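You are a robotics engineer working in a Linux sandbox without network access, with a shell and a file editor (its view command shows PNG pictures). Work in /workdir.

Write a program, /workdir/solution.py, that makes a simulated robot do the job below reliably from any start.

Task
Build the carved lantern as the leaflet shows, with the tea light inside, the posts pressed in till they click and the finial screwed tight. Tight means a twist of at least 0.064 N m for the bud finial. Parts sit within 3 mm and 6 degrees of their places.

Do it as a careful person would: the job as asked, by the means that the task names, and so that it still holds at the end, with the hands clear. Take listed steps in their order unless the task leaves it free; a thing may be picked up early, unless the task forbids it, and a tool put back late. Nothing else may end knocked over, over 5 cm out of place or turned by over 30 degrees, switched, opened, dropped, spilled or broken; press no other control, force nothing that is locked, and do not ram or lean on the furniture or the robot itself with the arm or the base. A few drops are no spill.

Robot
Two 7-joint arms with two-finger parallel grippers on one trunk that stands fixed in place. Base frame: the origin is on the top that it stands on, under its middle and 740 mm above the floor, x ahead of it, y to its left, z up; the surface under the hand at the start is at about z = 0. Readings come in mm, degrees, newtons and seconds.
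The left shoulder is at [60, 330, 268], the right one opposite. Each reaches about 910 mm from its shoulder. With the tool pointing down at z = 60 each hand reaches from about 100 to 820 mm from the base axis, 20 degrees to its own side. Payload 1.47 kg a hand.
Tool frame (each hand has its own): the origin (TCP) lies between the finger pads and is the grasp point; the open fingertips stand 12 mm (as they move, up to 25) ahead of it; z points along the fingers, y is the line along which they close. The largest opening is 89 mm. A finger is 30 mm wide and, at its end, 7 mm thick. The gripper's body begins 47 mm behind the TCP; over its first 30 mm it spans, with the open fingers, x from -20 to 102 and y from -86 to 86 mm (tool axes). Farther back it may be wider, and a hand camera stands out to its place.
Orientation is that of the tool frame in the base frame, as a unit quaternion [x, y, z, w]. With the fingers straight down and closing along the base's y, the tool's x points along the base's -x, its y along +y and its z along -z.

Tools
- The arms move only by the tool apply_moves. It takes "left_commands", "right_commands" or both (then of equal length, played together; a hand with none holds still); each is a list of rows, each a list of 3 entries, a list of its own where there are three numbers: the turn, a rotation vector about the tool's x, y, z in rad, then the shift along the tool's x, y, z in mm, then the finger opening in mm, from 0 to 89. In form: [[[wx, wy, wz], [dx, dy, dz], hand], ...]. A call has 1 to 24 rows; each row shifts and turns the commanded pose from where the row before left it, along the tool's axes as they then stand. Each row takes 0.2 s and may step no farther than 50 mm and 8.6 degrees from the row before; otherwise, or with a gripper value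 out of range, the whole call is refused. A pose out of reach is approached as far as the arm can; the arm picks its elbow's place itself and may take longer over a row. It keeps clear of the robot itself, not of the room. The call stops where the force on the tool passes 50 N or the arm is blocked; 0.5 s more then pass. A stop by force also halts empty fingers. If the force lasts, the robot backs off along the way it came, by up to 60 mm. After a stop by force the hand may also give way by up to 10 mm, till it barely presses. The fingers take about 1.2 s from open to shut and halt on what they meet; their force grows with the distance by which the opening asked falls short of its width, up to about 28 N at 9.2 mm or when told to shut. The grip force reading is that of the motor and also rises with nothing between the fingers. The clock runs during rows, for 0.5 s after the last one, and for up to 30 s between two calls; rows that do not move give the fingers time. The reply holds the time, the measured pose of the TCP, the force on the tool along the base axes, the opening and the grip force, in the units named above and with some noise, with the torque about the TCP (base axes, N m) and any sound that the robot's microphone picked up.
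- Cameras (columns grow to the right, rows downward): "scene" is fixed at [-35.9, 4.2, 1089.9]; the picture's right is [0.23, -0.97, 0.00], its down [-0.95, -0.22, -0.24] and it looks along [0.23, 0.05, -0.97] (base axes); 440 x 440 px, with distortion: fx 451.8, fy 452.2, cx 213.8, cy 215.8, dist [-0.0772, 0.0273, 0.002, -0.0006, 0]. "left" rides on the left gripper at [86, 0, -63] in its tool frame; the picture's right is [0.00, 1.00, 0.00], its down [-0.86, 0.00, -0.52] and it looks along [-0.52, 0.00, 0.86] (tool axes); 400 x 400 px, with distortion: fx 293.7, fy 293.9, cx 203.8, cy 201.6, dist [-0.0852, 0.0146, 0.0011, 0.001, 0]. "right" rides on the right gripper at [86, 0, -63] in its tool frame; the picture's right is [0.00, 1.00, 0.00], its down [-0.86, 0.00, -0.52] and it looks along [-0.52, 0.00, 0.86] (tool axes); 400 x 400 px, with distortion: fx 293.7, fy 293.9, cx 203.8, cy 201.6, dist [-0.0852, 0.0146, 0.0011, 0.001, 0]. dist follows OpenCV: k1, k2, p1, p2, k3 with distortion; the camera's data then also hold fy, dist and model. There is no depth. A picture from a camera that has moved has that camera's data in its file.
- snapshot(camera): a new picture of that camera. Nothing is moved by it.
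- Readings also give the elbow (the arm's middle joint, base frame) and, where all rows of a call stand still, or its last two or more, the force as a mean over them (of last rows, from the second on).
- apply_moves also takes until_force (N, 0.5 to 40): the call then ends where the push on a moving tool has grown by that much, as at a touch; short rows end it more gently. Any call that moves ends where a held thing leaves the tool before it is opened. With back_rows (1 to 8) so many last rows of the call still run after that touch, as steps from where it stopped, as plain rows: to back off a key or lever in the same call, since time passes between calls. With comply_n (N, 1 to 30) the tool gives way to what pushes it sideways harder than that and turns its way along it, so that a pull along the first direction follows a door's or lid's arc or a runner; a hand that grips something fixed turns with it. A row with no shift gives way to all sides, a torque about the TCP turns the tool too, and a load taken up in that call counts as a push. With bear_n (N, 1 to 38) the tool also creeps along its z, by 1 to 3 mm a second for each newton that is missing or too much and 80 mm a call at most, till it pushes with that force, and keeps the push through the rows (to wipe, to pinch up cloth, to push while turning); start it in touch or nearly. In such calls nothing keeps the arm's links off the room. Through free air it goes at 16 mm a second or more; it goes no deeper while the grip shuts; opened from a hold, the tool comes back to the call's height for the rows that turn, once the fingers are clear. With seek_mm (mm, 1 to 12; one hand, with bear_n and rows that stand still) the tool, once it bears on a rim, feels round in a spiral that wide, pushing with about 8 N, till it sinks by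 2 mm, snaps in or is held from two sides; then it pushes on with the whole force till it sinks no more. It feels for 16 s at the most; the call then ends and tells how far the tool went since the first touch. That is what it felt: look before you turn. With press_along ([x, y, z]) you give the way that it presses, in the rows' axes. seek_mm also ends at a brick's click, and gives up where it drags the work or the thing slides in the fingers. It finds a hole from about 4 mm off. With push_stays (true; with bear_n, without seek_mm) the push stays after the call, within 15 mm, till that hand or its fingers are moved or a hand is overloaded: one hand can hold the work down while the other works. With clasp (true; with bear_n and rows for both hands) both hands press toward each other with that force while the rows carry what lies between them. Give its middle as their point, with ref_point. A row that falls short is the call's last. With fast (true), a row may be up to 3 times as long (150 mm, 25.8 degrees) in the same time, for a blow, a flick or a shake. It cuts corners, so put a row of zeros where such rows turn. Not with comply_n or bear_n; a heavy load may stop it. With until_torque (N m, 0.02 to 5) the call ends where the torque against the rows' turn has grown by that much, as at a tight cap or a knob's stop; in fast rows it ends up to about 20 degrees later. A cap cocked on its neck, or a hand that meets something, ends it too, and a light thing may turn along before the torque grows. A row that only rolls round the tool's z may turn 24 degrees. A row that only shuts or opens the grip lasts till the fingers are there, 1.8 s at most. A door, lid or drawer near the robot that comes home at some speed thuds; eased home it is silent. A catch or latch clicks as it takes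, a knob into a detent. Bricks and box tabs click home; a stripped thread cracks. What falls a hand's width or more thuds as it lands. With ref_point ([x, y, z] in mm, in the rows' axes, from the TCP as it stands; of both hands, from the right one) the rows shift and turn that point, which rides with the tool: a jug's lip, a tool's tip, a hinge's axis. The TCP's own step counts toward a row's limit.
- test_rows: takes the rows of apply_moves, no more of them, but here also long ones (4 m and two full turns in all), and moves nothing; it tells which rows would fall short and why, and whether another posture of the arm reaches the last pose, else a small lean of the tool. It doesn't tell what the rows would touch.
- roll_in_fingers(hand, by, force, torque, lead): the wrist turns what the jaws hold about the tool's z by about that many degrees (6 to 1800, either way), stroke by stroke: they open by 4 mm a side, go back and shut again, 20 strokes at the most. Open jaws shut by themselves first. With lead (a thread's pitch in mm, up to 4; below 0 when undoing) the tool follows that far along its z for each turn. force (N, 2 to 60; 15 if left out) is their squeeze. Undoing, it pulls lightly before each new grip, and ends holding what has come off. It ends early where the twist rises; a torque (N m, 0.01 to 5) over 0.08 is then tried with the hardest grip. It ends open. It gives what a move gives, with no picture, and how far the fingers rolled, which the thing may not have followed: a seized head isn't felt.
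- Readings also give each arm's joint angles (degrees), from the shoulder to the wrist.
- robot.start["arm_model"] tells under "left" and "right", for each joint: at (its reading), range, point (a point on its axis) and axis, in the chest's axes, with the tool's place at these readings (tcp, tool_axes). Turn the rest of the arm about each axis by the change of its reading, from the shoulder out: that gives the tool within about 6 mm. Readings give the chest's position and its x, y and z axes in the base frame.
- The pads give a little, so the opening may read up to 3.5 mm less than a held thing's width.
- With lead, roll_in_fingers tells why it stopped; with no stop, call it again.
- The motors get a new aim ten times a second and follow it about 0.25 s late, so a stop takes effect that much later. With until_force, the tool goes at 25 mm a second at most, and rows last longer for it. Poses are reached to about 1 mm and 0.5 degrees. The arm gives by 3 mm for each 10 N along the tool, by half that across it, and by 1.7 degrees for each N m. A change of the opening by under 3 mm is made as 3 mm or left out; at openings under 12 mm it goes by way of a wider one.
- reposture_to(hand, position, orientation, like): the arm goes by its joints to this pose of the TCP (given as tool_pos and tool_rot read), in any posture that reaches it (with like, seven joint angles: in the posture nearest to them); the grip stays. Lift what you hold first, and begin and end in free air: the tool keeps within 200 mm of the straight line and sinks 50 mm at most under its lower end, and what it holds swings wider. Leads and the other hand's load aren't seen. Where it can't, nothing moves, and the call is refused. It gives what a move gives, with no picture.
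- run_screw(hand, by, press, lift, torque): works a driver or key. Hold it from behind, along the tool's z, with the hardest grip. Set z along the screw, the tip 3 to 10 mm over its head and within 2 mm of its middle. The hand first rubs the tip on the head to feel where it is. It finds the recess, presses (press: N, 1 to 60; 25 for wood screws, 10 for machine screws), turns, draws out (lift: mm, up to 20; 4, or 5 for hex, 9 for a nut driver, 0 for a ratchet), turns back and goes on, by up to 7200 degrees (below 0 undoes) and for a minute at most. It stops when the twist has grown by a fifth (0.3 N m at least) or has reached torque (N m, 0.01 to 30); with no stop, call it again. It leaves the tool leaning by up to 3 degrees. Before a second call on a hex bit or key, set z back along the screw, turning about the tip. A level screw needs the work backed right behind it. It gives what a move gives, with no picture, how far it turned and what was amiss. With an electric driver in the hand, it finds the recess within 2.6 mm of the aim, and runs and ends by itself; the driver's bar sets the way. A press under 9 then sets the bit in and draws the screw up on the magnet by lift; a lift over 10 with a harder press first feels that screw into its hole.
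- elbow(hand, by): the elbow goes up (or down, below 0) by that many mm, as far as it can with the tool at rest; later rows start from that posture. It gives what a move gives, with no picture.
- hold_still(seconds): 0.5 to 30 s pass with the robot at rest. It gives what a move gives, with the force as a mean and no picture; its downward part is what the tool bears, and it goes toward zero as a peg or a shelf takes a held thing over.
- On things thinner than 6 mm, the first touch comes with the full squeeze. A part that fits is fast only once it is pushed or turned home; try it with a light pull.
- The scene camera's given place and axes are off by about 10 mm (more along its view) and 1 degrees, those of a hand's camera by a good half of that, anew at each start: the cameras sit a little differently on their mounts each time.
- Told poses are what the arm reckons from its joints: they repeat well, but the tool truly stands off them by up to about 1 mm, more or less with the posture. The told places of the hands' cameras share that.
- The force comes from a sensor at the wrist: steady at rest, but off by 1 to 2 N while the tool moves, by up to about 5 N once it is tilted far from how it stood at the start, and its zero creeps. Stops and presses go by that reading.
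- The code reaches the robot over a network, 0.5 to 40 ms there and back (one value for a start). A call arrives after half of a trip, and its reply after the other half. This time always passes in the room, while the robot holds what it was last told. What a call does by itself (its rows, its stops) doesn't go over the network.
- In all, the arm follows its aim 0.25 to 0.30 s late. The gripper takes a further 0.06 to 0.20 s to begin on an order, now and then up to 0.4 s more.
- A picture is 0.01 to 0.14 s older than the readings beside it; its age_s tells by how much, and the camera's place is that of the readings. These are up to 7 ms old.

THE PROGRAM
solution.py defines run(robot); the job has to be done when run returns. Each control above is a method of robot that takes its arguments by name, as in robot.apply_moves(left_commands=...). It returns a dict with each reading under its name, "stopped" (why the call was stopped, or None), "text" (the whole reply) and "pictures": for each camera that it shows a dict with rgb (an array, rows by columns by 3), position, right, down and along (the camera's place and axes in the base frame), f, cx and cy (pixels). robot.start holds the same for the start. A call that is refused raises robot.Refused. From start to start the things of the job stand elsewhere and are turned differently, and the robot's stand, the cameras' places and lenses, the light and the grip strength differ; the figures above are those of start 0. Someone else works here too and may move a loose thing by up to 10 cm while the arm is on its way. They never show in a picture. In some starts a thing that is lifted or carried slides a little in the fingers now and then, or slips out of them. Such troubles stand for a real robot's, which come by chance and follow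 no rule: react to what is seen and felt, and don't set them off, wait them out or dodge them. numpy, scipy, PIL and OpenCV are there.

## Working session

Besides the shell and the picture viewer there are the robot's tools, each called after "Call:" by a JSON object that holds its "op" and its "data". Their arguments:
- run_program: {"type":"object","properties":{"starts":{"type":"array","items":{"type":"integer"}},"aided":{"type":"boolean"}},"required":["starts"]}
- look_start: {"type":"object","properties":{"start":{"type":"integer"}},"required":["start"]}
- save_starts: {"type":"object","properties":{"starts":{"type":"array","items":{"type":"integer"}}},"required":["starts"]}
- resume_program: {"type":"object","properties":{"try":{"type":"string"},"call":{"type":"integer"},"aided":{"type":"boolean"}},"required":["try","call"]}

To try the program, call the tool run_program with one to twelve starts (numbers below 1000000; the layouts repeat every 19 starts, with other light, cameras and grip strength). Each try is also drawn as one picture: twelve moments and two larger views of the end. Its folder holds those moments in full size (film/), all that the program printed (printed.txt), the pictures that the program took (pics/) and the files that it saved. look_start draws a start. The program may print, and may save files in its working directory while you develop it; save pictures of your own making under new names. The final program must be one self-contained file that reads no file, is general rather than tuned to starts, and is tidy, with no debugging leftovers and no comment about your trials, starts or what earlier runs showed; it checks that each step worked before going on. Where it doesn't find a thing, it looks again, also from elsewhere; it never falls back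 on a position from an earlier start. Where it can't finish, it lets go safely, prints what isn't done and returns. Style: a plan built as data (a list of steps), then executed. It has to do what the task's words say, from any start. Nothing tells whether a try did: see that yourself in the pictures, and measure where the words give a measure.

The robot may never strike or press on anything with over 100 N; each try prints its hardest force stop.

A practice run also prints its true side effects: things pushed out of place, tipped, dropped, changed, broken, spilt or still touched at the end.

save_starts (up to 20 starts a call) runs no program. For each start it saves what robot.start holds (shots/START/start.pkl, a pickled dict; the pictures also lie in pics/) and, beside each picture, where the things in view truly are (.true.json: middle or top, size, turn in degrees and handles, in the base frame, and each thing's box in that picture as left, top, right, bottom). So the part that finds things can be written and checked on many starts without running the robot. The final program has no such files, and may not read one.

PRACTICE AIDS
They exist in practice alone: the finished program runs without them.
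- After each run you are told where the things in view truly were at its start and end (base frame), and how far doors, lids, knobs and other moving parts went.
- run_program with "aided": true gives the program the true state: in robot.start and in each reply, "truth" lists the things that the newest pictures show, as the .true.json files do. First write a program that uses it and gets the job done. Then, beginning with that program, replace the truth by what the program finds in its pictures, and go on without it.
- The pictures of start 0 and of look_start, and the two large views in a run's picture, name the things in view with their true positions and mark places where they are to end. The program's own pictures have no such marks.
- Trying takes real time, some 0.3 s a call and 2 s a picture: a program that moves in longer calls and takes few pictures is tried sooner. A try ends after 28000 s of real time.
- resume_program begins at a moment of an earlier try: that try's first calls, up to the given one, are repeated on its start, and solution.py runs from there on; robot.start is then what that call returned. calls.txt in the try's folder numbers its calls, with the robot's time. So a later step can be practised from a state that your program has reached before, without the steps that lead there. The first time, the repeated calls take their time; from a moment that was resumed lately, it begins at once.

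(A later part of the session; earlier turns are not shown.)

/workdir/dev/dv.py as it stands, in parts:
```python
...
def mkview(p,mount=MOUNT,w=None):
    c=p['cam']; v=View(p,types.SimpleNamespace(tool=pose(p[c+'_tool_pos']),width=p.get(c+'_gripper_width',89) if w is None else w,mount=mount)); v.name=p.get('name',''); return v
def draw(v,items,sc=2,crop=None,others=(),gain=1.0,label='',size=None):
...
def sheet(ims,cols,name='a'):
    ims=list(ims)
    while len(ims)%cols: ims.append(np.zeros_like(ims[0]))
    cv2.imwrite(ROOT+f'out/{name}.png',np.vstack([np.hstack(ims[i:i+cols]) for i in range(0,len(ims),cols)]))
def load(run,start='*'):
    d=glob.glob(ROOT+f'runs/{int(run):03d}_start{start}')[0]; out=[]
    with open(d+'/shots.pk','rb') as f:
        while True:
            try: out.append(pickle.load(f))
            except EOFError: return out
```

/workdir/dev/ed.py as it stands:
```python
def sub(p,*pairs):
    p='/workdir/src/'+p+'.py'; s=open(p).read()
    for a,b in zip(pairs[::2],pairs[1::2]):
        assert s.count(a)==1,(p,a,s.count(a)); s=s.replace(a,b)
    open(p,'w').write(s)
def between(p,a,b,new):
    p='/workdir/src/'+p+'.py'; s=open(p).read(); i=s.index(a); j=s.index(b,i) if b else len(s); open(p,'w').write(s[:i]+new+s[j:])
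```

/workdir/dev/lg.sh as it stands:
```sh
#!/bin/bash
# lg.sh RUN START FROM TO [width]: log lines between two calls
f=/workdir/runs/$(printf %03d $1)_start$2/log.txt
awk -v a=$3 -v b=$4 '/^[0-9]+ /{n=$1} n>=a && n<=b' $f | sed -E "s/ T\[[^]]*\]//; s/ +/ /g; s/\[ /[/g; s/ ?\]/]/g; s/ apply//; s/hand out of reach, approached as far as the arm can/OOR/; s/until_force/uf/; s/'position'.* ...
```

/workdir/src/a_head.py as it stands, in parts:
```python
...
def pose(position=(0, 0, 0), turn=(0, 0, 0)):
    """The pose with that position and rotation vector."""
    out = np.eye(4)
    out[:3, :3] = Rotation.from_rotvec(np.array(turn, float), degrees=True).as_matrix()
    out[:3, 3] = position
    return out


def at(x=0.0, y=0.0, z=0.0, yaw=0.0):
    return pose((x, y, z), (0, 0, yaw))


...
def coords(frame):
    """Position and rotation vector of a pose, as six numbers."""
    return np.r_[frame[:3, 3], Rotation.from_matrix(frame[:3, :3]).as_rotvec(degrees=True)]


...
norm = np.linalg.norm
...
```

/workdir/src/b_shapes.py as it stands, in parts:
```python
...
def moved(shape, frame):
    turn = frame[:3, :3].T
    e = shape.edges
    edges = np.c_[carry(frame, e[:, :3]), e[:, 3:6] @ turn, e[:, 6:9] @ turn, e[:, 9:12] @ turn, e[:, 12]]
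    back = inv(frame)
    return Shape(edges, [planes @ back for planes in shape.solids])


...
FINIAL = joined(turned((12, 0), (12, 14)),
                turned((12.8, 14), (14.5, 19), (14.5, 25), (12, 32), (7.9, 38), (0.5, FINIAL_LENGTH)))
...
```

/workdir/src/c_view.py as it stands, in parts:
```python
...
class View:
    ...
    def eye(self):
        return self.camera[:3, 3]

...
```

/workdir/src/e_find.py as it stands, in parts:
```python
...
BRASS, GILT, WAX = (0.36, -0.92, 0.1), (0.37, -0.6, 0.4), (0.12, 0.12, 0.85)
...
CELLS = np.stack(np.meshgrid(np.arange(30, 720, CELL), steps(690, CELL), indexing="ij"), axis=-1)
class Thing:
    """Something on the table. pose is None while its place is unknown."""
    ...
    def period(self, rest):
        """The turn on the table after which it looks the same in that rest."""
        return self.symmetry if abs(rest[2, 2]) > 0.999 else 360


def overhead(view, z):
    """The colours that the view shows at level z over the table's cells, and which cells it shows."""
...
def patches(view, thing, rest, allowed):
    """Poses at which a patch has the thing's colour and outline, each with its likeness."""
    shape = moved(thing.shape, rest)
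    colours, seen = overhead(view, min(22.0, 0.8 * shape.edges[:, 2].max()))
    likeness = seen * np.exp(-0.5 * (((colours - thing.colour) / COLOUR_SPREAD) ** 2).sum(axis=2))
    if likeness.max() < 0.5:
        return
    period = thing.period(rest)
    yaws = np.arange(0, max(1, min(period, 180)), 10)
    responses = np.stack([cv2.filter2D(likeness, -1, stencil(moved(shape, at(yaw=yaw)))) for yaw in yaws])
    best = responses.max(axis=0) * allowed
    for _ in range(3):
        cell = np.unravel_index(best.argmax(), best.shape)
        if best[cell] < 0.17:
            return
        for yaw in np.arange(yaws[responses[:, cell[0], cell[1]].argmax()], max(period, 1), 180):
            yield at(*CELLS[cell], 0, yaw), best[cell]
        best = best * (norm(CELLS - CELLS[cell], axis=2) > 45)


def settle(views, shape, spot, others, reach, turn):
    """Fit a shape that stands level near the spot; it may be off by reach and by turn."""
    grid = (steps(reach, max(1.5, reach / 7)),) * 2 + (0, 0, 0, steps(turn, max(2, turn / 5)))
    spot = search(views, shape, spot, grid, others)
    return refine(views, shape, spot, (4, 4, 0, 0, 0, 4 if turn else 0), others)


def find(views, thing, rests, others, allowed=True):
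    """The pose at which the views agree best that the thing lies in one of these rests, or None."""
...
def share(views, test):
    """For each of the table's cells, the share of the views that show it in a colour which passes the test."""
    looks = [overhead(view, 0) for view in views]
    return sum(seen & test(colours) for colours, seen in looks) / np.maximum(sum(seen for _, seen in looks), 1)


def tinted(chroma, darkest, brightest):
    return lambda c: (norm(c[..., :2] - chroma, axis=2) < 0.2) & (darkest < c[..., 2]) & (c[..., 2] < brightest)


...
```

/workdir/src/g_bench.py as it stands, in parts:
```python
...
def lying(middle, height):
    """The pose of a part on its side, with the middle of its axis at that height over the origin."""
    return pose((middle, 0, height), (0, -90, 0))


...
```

```bash
cd /workdir; dev/lg.sh 26 20 196 226 200; echo; dev/lg.sh 26 23 440 472 170 | grep -v "^sight\|^load\|snap"
```

```text
196 l [412.3 -224.5 330.1] y-124.9 [-0.1 -14.6] F[-0.1, 0.2, -0.6] w57.3 g0.0 J[44 39 16 48 3 88 112] el464 
197 l [593.8 38.7 330.1] y-122.5 [0.15 -10.94] F[0.0, 0.2, -0.4] w57.3 g0.1 J[18 31 10 59 6 92 84] el493 
198 l [620. 332.4 330.2] y-120.2 [0.02 -7.55] F[0.0, -0.1, -0.4] w57.3 g0.0 J[-4 21 1 72 6 91 57] el522 
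199 l [507.4 578.2 330.3] y-118.1 [0.12 -4.48] F[0.0, 0.1, -0.7] w57.3 g0.1 J[-22 10 -10 87 4 87 30] el547 
200 l [305.7 723.4 330.1] y-115.2 [-0.14 -0.86] F[-0.2, 0.3, -0.6] w57.3 g0.1 J[-35 -2 -23 103 -1 81 8] el563 
201 l [249.7 739.5 330.4] y-115.0 [0.19 -0.12] F[-0.1, -0.1, -0.6] w57.3 g0.0 J[-38 -6 -26 106 -2 80 2] el564 
202 l [250. 739.6 330.6] y-115.0 [0.13 -0.22] F[-0.1, -0.1, -0.5] w57.3 g0.1 J[-38 -6 -26 106 -2 80 2] el564 
203 r [380.6 -552.9 349.7] y169.1 [-0.13 13.48] F[0.5, -0.5, 0.0] w54.5 g0.1 J[9 -35 -35 126 -17 71 -8] el533 
204 r [380.1 -331.2 370.4] y-128.7 [0.11 29.13] F[0.8, 0.1, 0.2] w54.5 g0.0 J[33 -55 -32 138 -7 70 -42] el473 
205 elbow r [380.4 -331.4 370.1] y-128.8 [-0.03 29.17] F[0.7, 0.2, 0.4] w54.5 g0.1 J[-9 -43 -7 137 23 75 -70] el518 {'by': 300} ['right OOR: row 1']
206 r [371.4 -307.9 373.3] y-121.1 [0.12 31.1] F[0.6, 0.2, 0.3] w54.5 g0.1 J[-6 -44 -8 137 24 77 -74] el516 
207 r [371.4 -308.1 373.1] y-121.1 [-0.14 31.12] F[0.6, 0.1, 0.4] w54.5 g0.1 J[-6 -44 -8 137 24 77 -74] el516 
208 snap right # 38
209 r [368.3 -279.6 371.6] y-174.9 [0.1 30.88] F[0.8, -0.3, 0.2] w54.5 g0.2 J[-25 -64 20 147 28 66 -21] el442 
210 r [363.2 -255.6 372.2] y138.8 [0.07 31.13] F[0.6, -0.7, 0.1] w54.5 g0.0 J[-43 -73 40 136 27 78 25] el394 
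211 elbow r [363.6 -255.3 372.2] y138.8 [0.07 31.13] F[0.6, -0.9, -0.1] w54.5 g0.0 J[25 -43 7 136 -25 77 75] el517 {'by': 300} ['right OOR: row 1']
212 r [363.4 -255.2 372.6] y138.8 [0.07 31.13] F[0.8, -1.2, -0.2] w54.5 g0.0 J[25 -43 7 136 -25 77 75] el517 
213 snap right # 39
find finial [399.77 -278.26 14.5 48.5 -80.2 48.5] 0.81 1.28 0.55
plan finial right 25.83 [-4. -1. -0. 159. 76. 29. 42.] [2. 53. 0. 82. -37. 95. 150.]
214 r [370.4 -299. 268.4] y94.2 [0.32 -4.55] F[0.5, -0.2, -0.3] w42.4 g0.0 J[15 -33 -10 140 -1 73 92] el542 
215 r [372.9 -330.9 194.5] y62.2 [0.06 -29.96] F[0.4, 0.1, 0.3] w42.4 g0.2 J[8 -39 -25 160 18 50 94] el527 
216 r [372.5 -330.4 78.4] y62.4 [0.12 -30.03] F[0.5, 0.5, 0.0] w42.4 g0.1 J[26 -20 -42 166 37 27 71] el557 
217 snap right # 40
sight finial follow [-0.16 0.29 0.05 0. 0. 0.01] 0.62 40 | [-0.03 0.38 0.02 0. 0. 2.24] 0.61 39 
218 r [374.2 -326.5 71.2] y62.3 [0.04 -29.95] F[0.6, 0.1, 0.4] w42.4 g0.0 J[30 -18 -43 166 40 26 68] el558 
219 r [385.5 -305.7 30.5] y62.3 [0.04 -29.95] F[0.6, 0.4, 0.3] w42.4 g0.0 J[50 -2 -54 160 73 27 45] el562 {'uf': 5} 
220 snap right # 41
sight finial follow [0.26 -0.1 0.06 0. 0. -0.01] 0.72 38 | [0.19 -0.3 0.01 0. 0. -2.59] 0.71 36 
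221 r [385.6 -305.7 30.6] y62.3 [0.04 -29.95] F[0.4, 0.3, 0.4] w28.8 g24.0 J[50 -2 -54 160 73 27 45] el562 
222 r [385.2 -305.8 55.6] y62.5 [-0. -29.96] F[0.3, 0.2, 0.4] w28.8 g23.5 J[44 -13 -50 163 54 23 61] el561 
223 r [437.3 -348. 213.8] y56.6 [-0.3 0.16] F[0.4, -0.2, -0.6] w28.8 g23.5 J[6 -17 -8 137 -3 60 123] el563 
224 r [500.8 -458.7 218.5] y45.6 [0.06 55.89] F[0.1, 0.2, -1.3] w28.8 g24.5 J[9 29 -8 89 -33 104 139] el498 ['the right wrist leant on something, up to 49 N', 'hardest press of base, trunk or arm so f
! c224 s3 get the finial ready: the right hand was stopped (stopped in row 8 (right hand): the arm was blocked (hand on something outside); the commanded pose is now the measured one)
plan finial right 25.23 LOAD [2. 53. 0. 82. -37. 95. 150.]
225 r [509.1 -462.7 219.] y45.2 [0.1 57.87] F[0.1, -0.1, -1.1] w28.8 g24.0 J[9 32 -8 85 -34 106 139] el487 ['the right wrist leant on something, up to 50 N', 'hardest press of base, trunk or arm so fa
! c225 s3 get the finial ready: the right hand was stopped (stopped in row 2 (right hand): the arm was blocked (hand on something outside); the commanded pose is now the measured one)
plan finial right 30.23 LOAD [2. 53. 0. 82. -37. 95. 150.]
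226 r [508.3 -463.5 221.2] y45.3 [0.29 58.25] F[-0.2, -0.1, -1.2] w28.8 g23.4 J[9 32 -8 85 -34 107 138] el487 ['the right wrist leant on something, up to 50 N', 'hardest press of base, trunk or arm so
! c226 s3 get the finial ready: the right hand was stopped (stopped in row 2 (right hand): the arm was blocked (hand on something outside); the commanded pose is now the measured one)
plan finial right 35.23 LOAD [2. 53. 0. 82. -37. 95. 150.]

440 r [265.1 -14.9 163.5] y-73.7 [0.11 0.8] F[-0.1, 0.1, -1.0] w28.9 g28.3 J[48 -14 8 142 3 50 -52] el565 {'uf': 3} 
441 r [265.1 -14.2 161.9] y-73.8 [0.05 0.32] F[-0.6, -0.2, 0.8] w28.9 g28.0 J[48 -13 9 142 3 50 -52] el565 {'uf': 8} ['TOUCH']
442 r [265.2 -14.3 161.8] y-73.7 [-0.23 0.69] F[-0.2, -0.2, 0.4] w45.2 g0.1 J[48 -13 8 142 3 50 -52] el565 
443 r [265.4 -15.3 222.2] y-73.7 [-0.05 0.83] F[-0.4, 0.1, 0.0] w45.2 g0.0 J[48 -18 8 136 4 61 -52] el563 
rise top frame follow [0.33 -0.08 0.01 0. 0. -0.16] 0.82 199 | [0.31 -0.09 -0. 0. 0. -0.16] 0.81 197 
RISE top frame 0.01
445 r [265.4 -15.3 221.9] y-73.7 [-0.23 0.69] F[-0.5, -0.1, -0.1] w45.2 g0.1 J[48 -18 8 136 4 61 -52] el563 
== state 445 next 20
===== 20 put the roof on the frame
plan roof right 5.1 [76. 43. 0. 81. 1. 56. -51.] [53. -10. -0. 130. 0. 60. -9.]
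446 r [243. 222.9 200.1] y-59.7 [0.04 0.16] F[-0.1, 0.1, 0.1] w55.4 g0.1 J[57 24 18 91 -8 66 -44] el516 
447 r [220. 284.4 195.9] y-55.5 [-0.04 -0.41] F[-0.1, 0.0, -0.1] w55.4 g0.1 J[63 36 18 73 -11 73 -43] el475 ['right OOR: row 2 (row 2: the arm would meet the other arm; s
448 hold_ r [219.5 284.4 195.9] y-55.5 [0.01 -0.26] F[-0.3, -0.2, 0.2] w55.4 g0.0 J[63 36 18 74 -11 72 -43] el476 {'seconds': 0.5} 
449 r [219.6 284.4 197.] y-55.5 [0.01 -0.26] F[-0.3, 0.0, 0.4] w55.4 g0.0 J[63 36 18 74 -11 72 -43] el476 ['right OOR: row 1 (row 1: the arm would meet the other arm; sho
450 hold_ r [219.6 284.4 197.] y-55.5 [0.01 -0.26] F[-0.2, 0.1, 0.1] w55.4 g0.1 J[63 36 18 74 -11 72 -43] el476 {'seconds': 0.5} 
unwind refused
451 r [219.6 284.4 197.] y-55.5 [0.01 -0.26] F[-0.4, 0.0, 0.2] w55.4 g0.0 J[63 36 18 74 -11 72 -43] el476 ['right OOR: row 1 (row 1: the arm would meet the other arm; sho
452 hold_ r [219.6 284.4 197.] y-55.5 [0.01 -0.26] F[-0.2, 0.0, 0.2] w55.4 g0.0 J[63 36 18 74 -11 72 -43] el476 {'seconds': 0.5} 
453 r [219.6 284.4 197.] y-55.5 [0.01 -0.26] F[-0.5, 0.0, 0.1] w55.4 g0.0 J[63 36 18 74 -11 72 -43] el476 ['right OOR: row 1 (row 1: the arm would meet the other arm; sho
454 hold_ r [219.6 284.4 197.] y-55.5 [0.01 -0.26] F[-0.4, 0.1, 0.2] w55.4 g0.0 J[63 36 18 74 -11 72 -43] el476 {'seconds': 0.5} 
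unwind refused
455 r [219.6 284.4 197.] y-55.5 [0.01 -0.26] F[-0.3, -0.1, 0.2] w55.4 g0.0 J[63 36 18 74 -11 72 -43] el476 ['right OOR: row 1 (row 1: the arm would meet the other arm; sh
456 hold_ r [219.6 284.4 197.] y-55.5 [0.01 -0.26] F[-0.2, 0.0, 0.1] w55.4 g0.1 J[63 36 18 74 -11 72 -43] el476 {'seconds': 0.5} 
457 r [219.6 284.4 197.] y-55.5 [0.01 -0.26] F[-0.4, 0.0, 0.3] w55.4 g0.0 J[63 36 18 74 -11 72 -43] el476 ['right OOR: row 1 (row 1: the arm would meet the other arm; sho
458 hold_ r [219.6 284.4 197.] y-55.5 [0.01 -0.26] F[-0.2, 0.1, 0.1] w55.4 g0.1 J[63 36 18 74 -11 72 -43] el476 {'seconds': 0.5} 
! c458 s20 put the roof on the fr: the right hand does not get to where it is needed
plan roof right 6.41 [76. 43. 0. 81. 1. 56. 129.] [53. -10. -0. 130. 0. 60. -9.]
459 r [219.6 284.4 197.] y-55.5 [0.01 -0.26] F[-0.3, 0.0, 0.1] w55.4 g0.0 J[63 36 18 74 -11 72 -43] el476 ['right OOR: row 2 (row 2: the arm would meet the other arm; sho
460 hold_ r [219.6 284.4 197.] y-55.5 [0.01 -0.26] F[-0.2, 0.0, 0.2] w55.4 g0.1 J[63 36 18 74 -11 72 -43] el476 {'seconds': 0.5} 
461 r [219.6 284.4 197.] y-55.5 [0.01 -0.26] F[-0.4, 0.0, 0.2] w55.4 g0.1 J[63 36 18 74 -11 72 -43] el476 ['right OOR: row 1 (row 1: the arm would meet the other arm; sho
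462 hold_ r [219.6 284.4 197.] y-55.5 [0.01 -0.26] F[-0.4, 0.0, 0.2] w55.4 g0.1 J[63 36 18 74 -11 72 -43] el476 {'seconds': 0.5} 
unwind refused
463 r [219.6 284.4 197.] y-55.5 [0.01 -0.26] F[-0.3, 0.0, 0.2] w55.4 g0.0 J[63 36 18 74 -11 72 -43] el476 ['right OOR: row 1 (row 1: the arm would meet the other arm; sho
464 hold_ r [219.6 284.4 197.] y-55.5 [0.01 -0.26] F[-0.3, 0.1, 0.2] w55.4 g0.1 J[63 36 18 74 -11 72 -43] el476 {'seconds': 0.5} 
465 r [219.6 284.4 197.] y-55.5 [0.01 -0.26] F[-0.4, 0.0, 0.1] w55.4 g0.1 J[63 36 18 74 -11 72 -43] el476 ['right OOR: row 1 (row 1: the arm would meet the other arm; sho
466 hold_ r [219.6 284.4 197.] y-55.5 [0.01 -0.26] F[-0.5, 0.1, 0.2] w55.4 g0.1 J[63 36 18 74 -11 72 -43] el476 {'seconds': 0.5} 
unwind refused
467 r [219.6 284.4 197.] y-55.5 [0.01 -0.26] F[-0.3, 0.1, 0.3] w55.4 g0.0 J[63 36 18 74 -11 72 -43] el476 ['right OOR: row 1 (row 1: the arm would meet the other arm; sho
468 hold_ r [219.6 284.4 197.] y-55.5 [0.01 -0.26] F[-0.4, 0.0, 0.2] w55.4 g0.0 J[63 36 18 74 -11 72 -43] el476 {'seconds': 0.5} 
469 r [219.6 284.4 197.] y-55.5 [0.01 -0.26] F[-0.3, 0.0, 0.1] w55.4 g0.0 J[63 36 18 74 -11 72 -43] el476 ['right OOR: row 1 (row 1: the arm would meet the other arm; sho
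470 r [219.8 284.3 165.6] y-55.5 [0.01 -0.26] F[-0.2, 0.0, -0.3] w55.4 g0.0 J[63 37 18 77 -12 68 -42] el472 
471 hold_ r [219.5 284.3 165.9] y-55.5 [0.01 -0.26] F[-0.1, 0.2, -0.2] w55.4 g0.0 J[63 37 18 77 -12 68 -42] el472 {'seconds': 0.5} 
! c471 s20 put the roof on the fr: the right hand does not get to where it is needed
plan roof right 8.33 [72. 57. 0. 54. 10. 81. 33.] [45. -7. -0. 126. 17. 65. 63.]
472 r [219.6 284.3 198.3] y-55.5 [0.01 -0.26] F[0.1, 0.0, 0.3] w55.4 g0.0 J[63 36 18 73 -11 73 -43] el476 ['right OOR: row 2 (row 2: the arm would meet the other arm; sho
```

View /workdir/runs/026_start20/film.png

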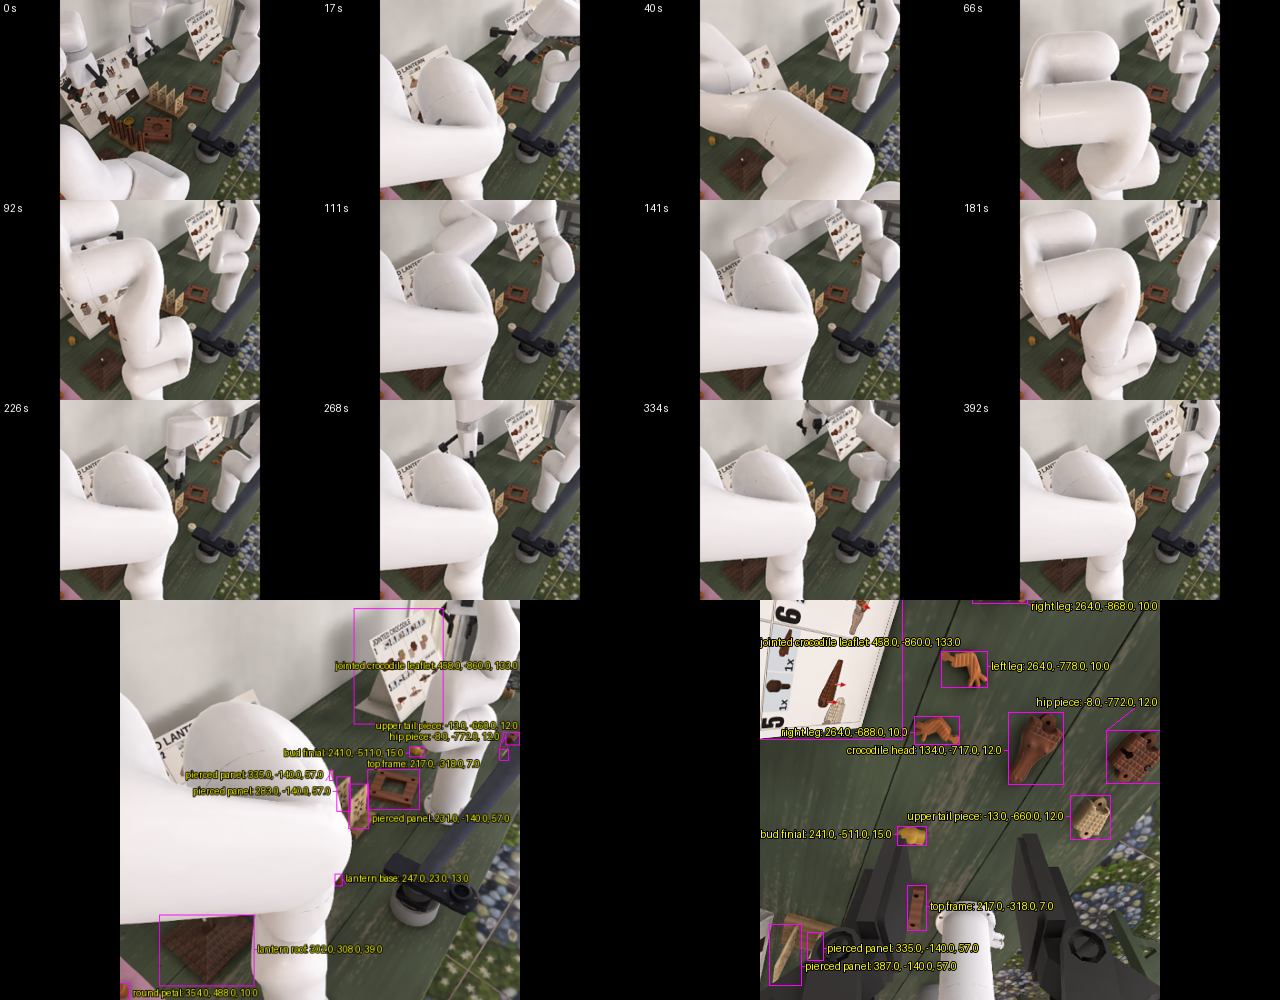

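```bash
cd /workdir; grep -n "finial" runs/026_start19/log.txt | grep -v "^[0-9]*:=====\|^[0-9]*:Trying" | sed -E 's/ +/ /g; s/\[ /[/g' | cut -c1-190 | head -50; dev/lg.sh 26 19 658 668 200; cat dev/x9.py | head -60
```

```text
248:find finial [341.76 324.6 14.5 119. -16.18 119. ] 0.93 2.0 0.21
398:plan finial left 41.76 [3. -7. 0. 168. 47. 15. -93.] [-3. -2. 0. 166. 43. 3. -51.]
410:sight finial follow [0.29 0.12 -0.02 0. 0. 0.06] 0.76 58 | [0.37 0.06 -0.03 0. 0. 2.95] 0.95 72 SHIFT
414:sight finial follow [-0.71 -0.01 0.05 0. 0. -0.04] 0.84 63 | [-0.83 -0. -0.01 0. 0. -0.27] 0.83 62 
443:find finial [392.18 391.57 0. 0. 0. 0. ] 0.69 0.55 0.27
444:plan finial left 0.44 [-11. -0. 0. 156. -2. 24. 6.] [58. -50. 0. 154. -1. 76. 3.]
1011:plan finial left 1.82 [-11. -0. 0. 156. -2. 24. 6.] [58. -49. 0. 154. -1. 75. 3.]
1016:sight finial follow [0.19 0.4 -0.02 0. 0. 0. ] 0.36 25 | [4.19 2.09 -0.02 0. 0. 0. ] 0.32 22 
1020:sight finial follow [-0.36 0.9 0. 0. 0. 0. ] 0.25 19 | [0.92 3.18 0.01 0. 0. 0. ] 0.34 26 
1023:! c667 s21 screw the finial on: the finial is not where it was
1035:find finial [392.66 392.24 0. 0. 0. 0. ] 0.6 0.38 0.28
1036:plan finial left 1.82 [-11. -0. 0. 156. -2. 24. -24.] [58. -49. 0. 154. -1. 75. 3.]
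1041:sight finial follow [0.93 -0.27 -0.07 0. 0. 0. ] 0.17 12 | [2.38 -1.01 0.01 0. 0. 0. ] 0.45 31 SHIFT
1045:sight finial follow [0.25 -0.31 -0.03 0. 0. 0. ] 0.18 14 | [1.18 -5.96 0.01 0. 0. 0. ] 0.23 18 
1048:! c686 s21 screw the finial on: the finial is not where it was
1060:find finial [391.95 392.39 0. 0. 0. 0. ] 0.67 0.57 0.23
1061:plan finial left 1.83 [-11. -0. 0. 156. -2. 24. 36.] [58. -49. 0. 154. -1. 75. 3.]
1065:sight finial follow [-0.02 0.83 -0.04 0. 0. 0. ] 0.22 15 | [3.63 4.12 -0.01 0. 0. 0. ] 0.46 31 SHIFT
1069:sight finial follow [0.6 -0.41 -0.02 0. 0. 0. ] 0.22 17 | [5.67 6.08 0.04 0. 0. 0. ] 0.26 20 
1072:! c704 s21 screw the finial on: the finial is not where it was
1084:find finial [393.34 392.13 0. 0. 0. 0. ] 0.6 0.37 0.33
1085:plan finial left 1.91 [-11. -0. 0. 156. -2. 24. 66.] [58. -49. 0. 154. -1. 75. 3.]
1089:sight finial follow [0.97 -0.14 -0.01 0. 0. 0. ] 0.17 12 | [1.42 6.7 0. 0. 0. 0. ] 0.41 28 SHIFT
1091:! c718 s21 screw the finial on: the finial is not where it was
1103:find finial [393.35 392.36 0. 0. 0. 0. ] 0.62 0.41 0.25
1104:plan finial left 2.06 [-11. -0. 0. 156. -2. 24. -84.] [58. -49. 0. 154. -1. 75. 3.]
1111:sight finial follow [0.24 0.65 0.04 0. 0. 0. ] 0.17 12 | [1.54 -6.08 -0.01 0. 0. 0. ] 0.34 23 SHIFT
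1113:! c735 s21 screw the finial on: the finial is not where it was
1124:find finial [394.34 392.01 0. 0. 0. 0. ] 0.62 0.42 0.34
1125:plan finial left 2.23 [-11. -0. 0. 156. -2. 24. 96.] [58. -49. 0. 154. -1. 75. 3.]
1129:sight finial follow [0.46 -0.08 0.02 0. 0. 0. ] 0.3 21 | [-2.31 1.86 0.01 0. 0. 0. ] 0.28 19 
1131:! c748 s21 screw the finial on: the finial is not where it was
1144:find finial [392.75 392.12 0. 0. 0. 0. ] 0.62 0.46 0.23
1145:plan finial left 2.63 [-11. -0. 0. 156. -2. 24. -114.] [58. -49. 0. 154. -1. 75. 3.]
1152:sight finial follow [0.81 -0.36 -0.01 0. 0. 0. ] 0.19 13 | [2.14 -1.64 0. 0. 0. 0. ] 0.24 16 
1154:! c766 s21 screw the finial on: the finial is not where it was
1164:find finial [394.33 391.96 0. 0. 0. 0. ] 0.6 0.4 0.35
1165:plan finial left 3.03 [-11. -0. 0. 156. -2. 24. 126.] [58. -49. 0. 154. -1. 75. 3.]
1170:sight finial follow [-0.09 -0.43 0.02 0. 0. 0. ] 0.25 17 | [-6.46 3.02 -0.01 0. 0. 0. ] 0.2 14 
1171:STOPPED c779 s21 screw the finial on: the finial is not where it was
658 snap left # 114
rise roof follow [0.12 -0.21 -0.67 0. 0. 0.13] 0.82 197 | [0.2 -0.13 -0.93 0. 0. 0.13] 0.86 208 SHIFT
RISE roof -0.93
659 l [202.9 114.2 272.4] y152.0 [-0.04 -15.05] F[-1.9, 0.8, 0.4] w39.2 g0.1 J[30 -33 16 136 13 90 13] el541 ['stops so far: 4, the hardest at 54 N']
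== state 659 next 21
===== 21 screw the finial on
plan finial left 1.82 [-11. -0. 0. 156. -2. 24. 6.] [58. -49. 0. 154. -1. 75. 3.]
660 l [369.9 278.7 269.6] y-178.1 [0.04 -4.47] F[-1.1, 0.6, 0.1] w55.1 g0.0 J[11 -28 -2 136 0 77 11] el551 ['stops so far: 4, the hardest at 54 N']
661 l [392.7 390.2 268.3] y-165.1 [-0.07 0.36] F[-1.5, 0.5, 0.0] w55.1 g0.1 J[2 -28 -10 136 -5 71 9] el551 ['stops so far: 4, the hardest at 54 N']
662 l [391.7 391.4 94.4] y-164.9 [-0.1 0.13] F[-1.3, 0.2, 0.1] w55.1 g0.1 J[2 -12 -12 154 -4 38 8] el565 ['stops so far: 4, the hardest at 54 N']
663 snap left # 115
sight finial follow [0.19 0.4 -0.02 0. 0. 0.] 0.36 25 | [4.19 2.09 -0.02 0. 0. 0.] 0.32 22 
664 l [392. 391.3 86.3] y-164.9 [-0.08 0.24] F[-1.3, 0.5, 0.2] w55.1 g0.1 J[2 -11 -12 155 -4 36 8] el565 ['stops so far: 4, the hardest at 54 N']
665 l [392.6 391.6 34.8] y-164.9 [-0.1 0.13] F[-1.2, 0.7, 0.4] w55.1 g0.1 J[2 0 -13 156 0 24 5] el561 {'uf': 5} ['stops so far: 4, the hardest at 54 N']
666 snap left # 116
sight finial follow [-0.36 0.9 0. 0. 0. 0.] 0.25 19 | [0.92 3.18 0.01 0. 0. 0.] 0.34 26 
667 l [393.2 392.1 95.2] y-164.8 [0.05 0.34] F[-1.2, 0.7, 0.1] w55.1 g0.0 J[1 -12 -12 154 -4 37 8] el565 ['stops so far: 4, the hardest at 54 N']
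! c667 s21 screw the finial on: the finial is not where it was
668 l [384.5 400.3 338.7] y-178.6 [-0.25 7.46] F[-1.3, 0.3, 0.2] w55.1 g0.0 J[4 -36 -13 132 -7 76 -4] el535 ['stops so far: 4, the hardest at 54 N']
import re as _re
def run(robot):
    robot=Recorder(robot); job=Job(robot); L,R=job.hands
    for h,o in ((R,L),(L,R)):
        job.park(o); h.opening=55
        for b in (-100,-75,-45,-15):
            q=o.shoulder+230*np.array([math.cos(math.radians(b)),o.sign*math.sin(math.radians(b))])
            for tw in (90,):
                h.go(tool_at((*q,330),b*o.sign+180),330); out=[]
                for d in (200,180,165,150,135,120,105):
                    p=o.shoulder+d*unit(q-o.shoulder); T=tool_at((*p,330),b*o.sign+180); T=h.drawn_in(T); G=placed(T,(*p,60))
                    t=robot.test_rows(**{h.side+'_commands':h.rows(h.straight(T,60)+h.straight(G,30,start=T))})['text']
                    m=_re.search(r'row (\d+): ([^;]*);',t); out.append(f"{d}:"+('ok' if not m else m[1]+m[2][-12:].replace(' ','_')))
                print(h.side,b,round(h.posture(h.aim).joints[6]),*out)
    job.park(R)
    post=np.array([281.,110.]); way=np.array([-0.87,0.5]); wa=math.degrees(math.atan2(-way[1],-way[0]))
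    for op in (42,):
        L.opening=op; out=[]
        for d in (90,87,84,81,78,75,72,69):
            p=post+d*way
            for sgn in (1,-1):
                T=tool_at((*p,150),wa-180+sgn*90)
                if abs(L.posture(T).joints[6])<150: break
            if d==90: L.go(T,200)
            else: L.line(T)
            t=L.ease(placed(T,(*p,50)),3,8)
            q=carry(inv(L.tool),(*post,141)); out.append(f"({q[0]:.0f},{q[1]:.0f},{q[2]:.0f}){'*' if t else ''}")
            L.line(T)
        print(op,' '.join(out))
```

```bash
cd /workdir/dev; cat dv.py; sed -n 425,444p ../runs/026_start19/log.txt | grep snap; sed -n 1024,1035p ../runs/026_start19/log.txt | grep snap
```

```text
import types, sys, glob, pickle, json, os, time
ROOT='/workdir/'
for f in sorted(glob.glob(ROOT+'src/*.py')): exec(compile(open(f).read(),f,'exec'),globals())
np.set_printoptions(precision=2,suppress=True,linewidth=200)
def mkview(p,mount=MOUNT,w=None):
    c=p['cam']; v=View(p,types.SimpleNamespace(tool=pose(p[c+'_tool_pos']),width=p.get(c+'_gripper_width',89) if w is None else w,mount=mount)); v.name=p.get('name',''); return v
def draw(v,items,sc=2,crop=None,others=(),gain=1.0,label='',size=None):
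    im=np.clip(v.rgb[:,:,::-1]*gain,0,255).astype(np.uint8); x0=y0=0
    tr=[]
    for shape,T in items:
        e=v.visible(shape,T,others)
        if len(e): px,n=v.traces(e,T); g,c=v.nearest_edges(px,n,1.5); tr.append((px,(np.abs(g)<0.8)&(c>0.08)))
    if crop and tr:
        a=np.vstack([t[0] for t in tr]); c=(a.min(0)+a.max(0))/2; h=int(min(200,(a.max(0)-a.min(0)).max()/2+12))
        x0,y0=np.clip((c-h).astype(int),0,400-2*h); im=im[y0:y0+2*h,x0:x0+2*h]; sc=crop/(2*h)
    im=cv2.resize(im,(crop or int(400*sc),)*2,interpolation=cv2.INTER_CUBIC)
    if crop and not tr: sc=crop/400
    for px,ok in tr:
        for q,o in zip((px-(x0,y0)+0.5)*sc-0.5,ok): cv2.circle(im,tuple(int(t) for t in np.rint(q)),1,(0,255,0) if o else (255,80,0),-1)
    im=im[::-1,::-1].copy(); cv2.putText(im,label or getattr(v,'name',''),(3,14),0,0.45,(0,255,255),1); return im
def sheet(ims,cols,name='a'):
    ims=list(ims)
    while len(ims)%cols: ims.append(np.zeros_like(ims[0]))
    cv2.imwrite(ROOT+f'out/{name}.png',np.vstack([np.hstack(ims[i:i+cols]) for i in range(0,len(ims),cols)]))
def load(run,start='*'):
    d=glob.glob(ROOT+f'runs/{int(run):03d}_start{start}')[0]; out=[]
    with open(d+'/shots.pk','rb') as f:
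        while True:
            try: out.append(pickle.load(f))
            except EOFError: return out
334 snap left # 60
341 snap left # 61
347 snap left # 62
672 snap left # 117
678 snap left # 118
```

```bash
cd /workdir/dev; cat > f1.py <<'E'
from dv import *
P=load(26,19); V=[mkview(P[i],P[i]['mount']) for i in (61,62,117,118)]
fin=Thing("finial", FINIAL, GILT, 0, (lying(22.5, 14.5), np.eye(4)))
ims=[]
for v in V:
    best={}
    for r,rest in enumerate(fin.rests):
        shape=moved(fin.shape,rest)
        for spot,lk in patches(v,fin,rest,True):
            fit=settle([v],shape,spot,(),12,10 if fin.period(rest) else 0)
            if norm(spot[:2,3]-(392,392))<30:
                print(v.name[:5],r,coords(spot)[[0,1,5]],round(float(lk),2),coords(fit.pose)[[0,1,5]],round(fit.score,2),fit.count)
                if fit.score>best.get(r,(0,))[0]: best[r]=(fit.score,fit.pose@rest)
    for y in (96,):
        fit=settle([v],moved(FINIAL,fin.rests[0]),at(391,392,0,y),(),3,4); print('  true',coords(fit.pose)[[0,1,5]],round(fit.score,2),fit.count)
    ims+=[draw(v,[(FINIAL,best[r][1])],crop=260) for r in (0,1)]+[draw(v,[(FINIAL,fit.pose@fin.rests[0])],crop=260)]
sheet(ims,6)
E
python3 f1.py
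```

```text
c341  0 [384. 390.  30.] 0.59 [389.67 391.19  27.39] 0.44 31
c341  0 [ 384.  390. -150.] 0.59 [ 389.95  391.52 -162.18] 0.56 40
c341  1 [387. 393.   0.] 0.74 [392.18 391.57   0.  ] 0.69 33
  true [393.32 397.37  98.35] 0.21 15
c347  0 [387. 390.  30.] 0.59 [389.07 391.71  29.04] 0.53 37
c347  0 [ 387.  390. -150.] 0.59 [ 389.74  391.95 -162.16] 0.52 38
c347  1 [387. 390.   0.] 0.74 [393.01 391.92   0.  ] 0.56 27
  true [395.01 397.29  93.59] 0.44 32
c672  0 [387. 393.  30.] 0.58 [389.28 390.77  30.65] 0.42 34
c672  0 [ 387.  393. -150.] 0.58 [ 390.18  391.24 -161.44] 0.57 40
c672  1 [387. 393.   0.] 0.73 [393.1  391.85   0.  ] 0.58 28
  true [394.78 396.9   93.51] 0.27 19
c678  0 [387. 390.  30.] 0.57 [388.87 391.97  25.38] 0.43 30
c678  0 [ 387.  390. -150.] 0.57 [ 388.89  391.93 -161.4 ] 0.56 40
c678  1 [390. 393.   0.] 0.72 [392.66 392.24   0.  ] 0.6 29
  true [394.82 397.96  92.07] 0.29 20
```

View /workdir/out/a.png

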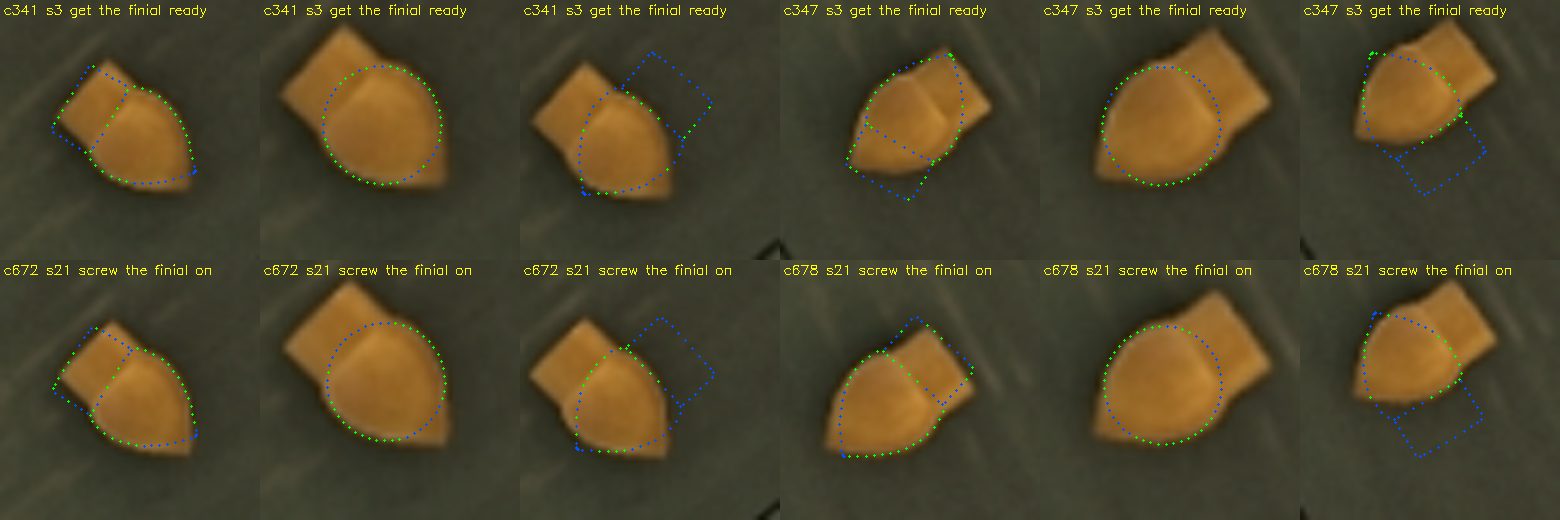

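```bash
cd /workdir/dev; python3 - <<'E'
from ed import *
sub('e_find','''        shape = moved(thing.shape, rest)
        for spot, likeness in patches(view, thing, rest, allowed):
            fit = settle([view], shape, spot, others, 12, 10 if thing.period(rest) else 0)
''','''        shape = moved(thing.shape, rest)
        turn = 1000 / norm(shape.edges[:, :2], axis=1).max() if thing.period(rest) else 0
        for spot, likeness in patches(view, thing, rest, allowed):
            fit = settle([view], shape, spot, others, 12, turn)
''')
E
cat > f2.py <<'E'
from dv import *
P=load(26,19); fin=Thing("finial", FINIAL, GILT, 0, (lying(22.5, 14.5), np.eye(4)))
find([mkview(P[i],P[i]['mount']) for i in (61,62)],fin,fin.rests,())
ims=[]
for st in (19,20,41,35,23,18):
    P=load(26,st); m={c:[p['mount'] for p in P if p['cam']==c][-1] for c in ('left','right')}
    V=[mkview(p,m[p['cam']]) for p in P[:8]]
    bare=share(V,tinted((0,0),-9,0.6)); seen=sum(overhead(v,0)[1] for v in V)
    rows=(bare>0).sum(1); print(st,[(int(CELLS[i,0,0]),int(rows[i])) for i in range(200,230,2)])
    im=np.dstack([bare>0,bare>0.5,seen>0]).astype(np.uint8)*255; ims.append(im[::-1,::-1].copy())
sheet(ims,3)
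E
python3 f2.py
```

```text
find finial [ 368.64  389.16   14.5  -124.1    -6.7  -124.1 ] 0.99 2.71 0.55
19 [(630, 353), (636, 352), (642, 353), (648, 332), (654, 20), (660, 13), (666, 8), (672, 3), (678, 4), (684, 2), (690, 5), (696, 4), (702, 16), (708, 7), (714, 8)]
20 [(630, 328), (636, 335), (642, 366), (648, 368), (654, 370), (660, 379), (666, 384), (672, 382), (678, 390), (684, 391), (690, 393), (696, 394), (702, 53), (708, 40), (714, 43)]
41 [(630, 327), (636, 331), (642, 331), (648, 343), (654, 345), (660, 339), (666, 329), (672, 326), (678, 322), (684, 323), (690, 322), (696, 322), (702, 321), (708, 322), (714, 285)]
35 [(630, 207), (636, 204), (642, 207), (648, 209), (654, 203), (660, 192), (666, 190), (672, 184), (678, 182), (684, 178), (690, 178), (696, 176), (702, 176), (708, 157), (714, 157)]
23 [(630, 339), (636, 336), (642, 335), (648, 338), (654, 340), (660, 340), (666, 347), (672, 353), (678, 362), (684, 363), (690, 364), (696, 362), (702, 46), (708, 30), (714, 31)]
18 [(630, 273), (636, 275), (642, 284), (648, 283), (654, 281), (660, 275), (666, 285), (672, 278), (678, 271), (684, 273), (690, 274), (696, 274), (702, 275), (708, 243), (714, 233)]
```

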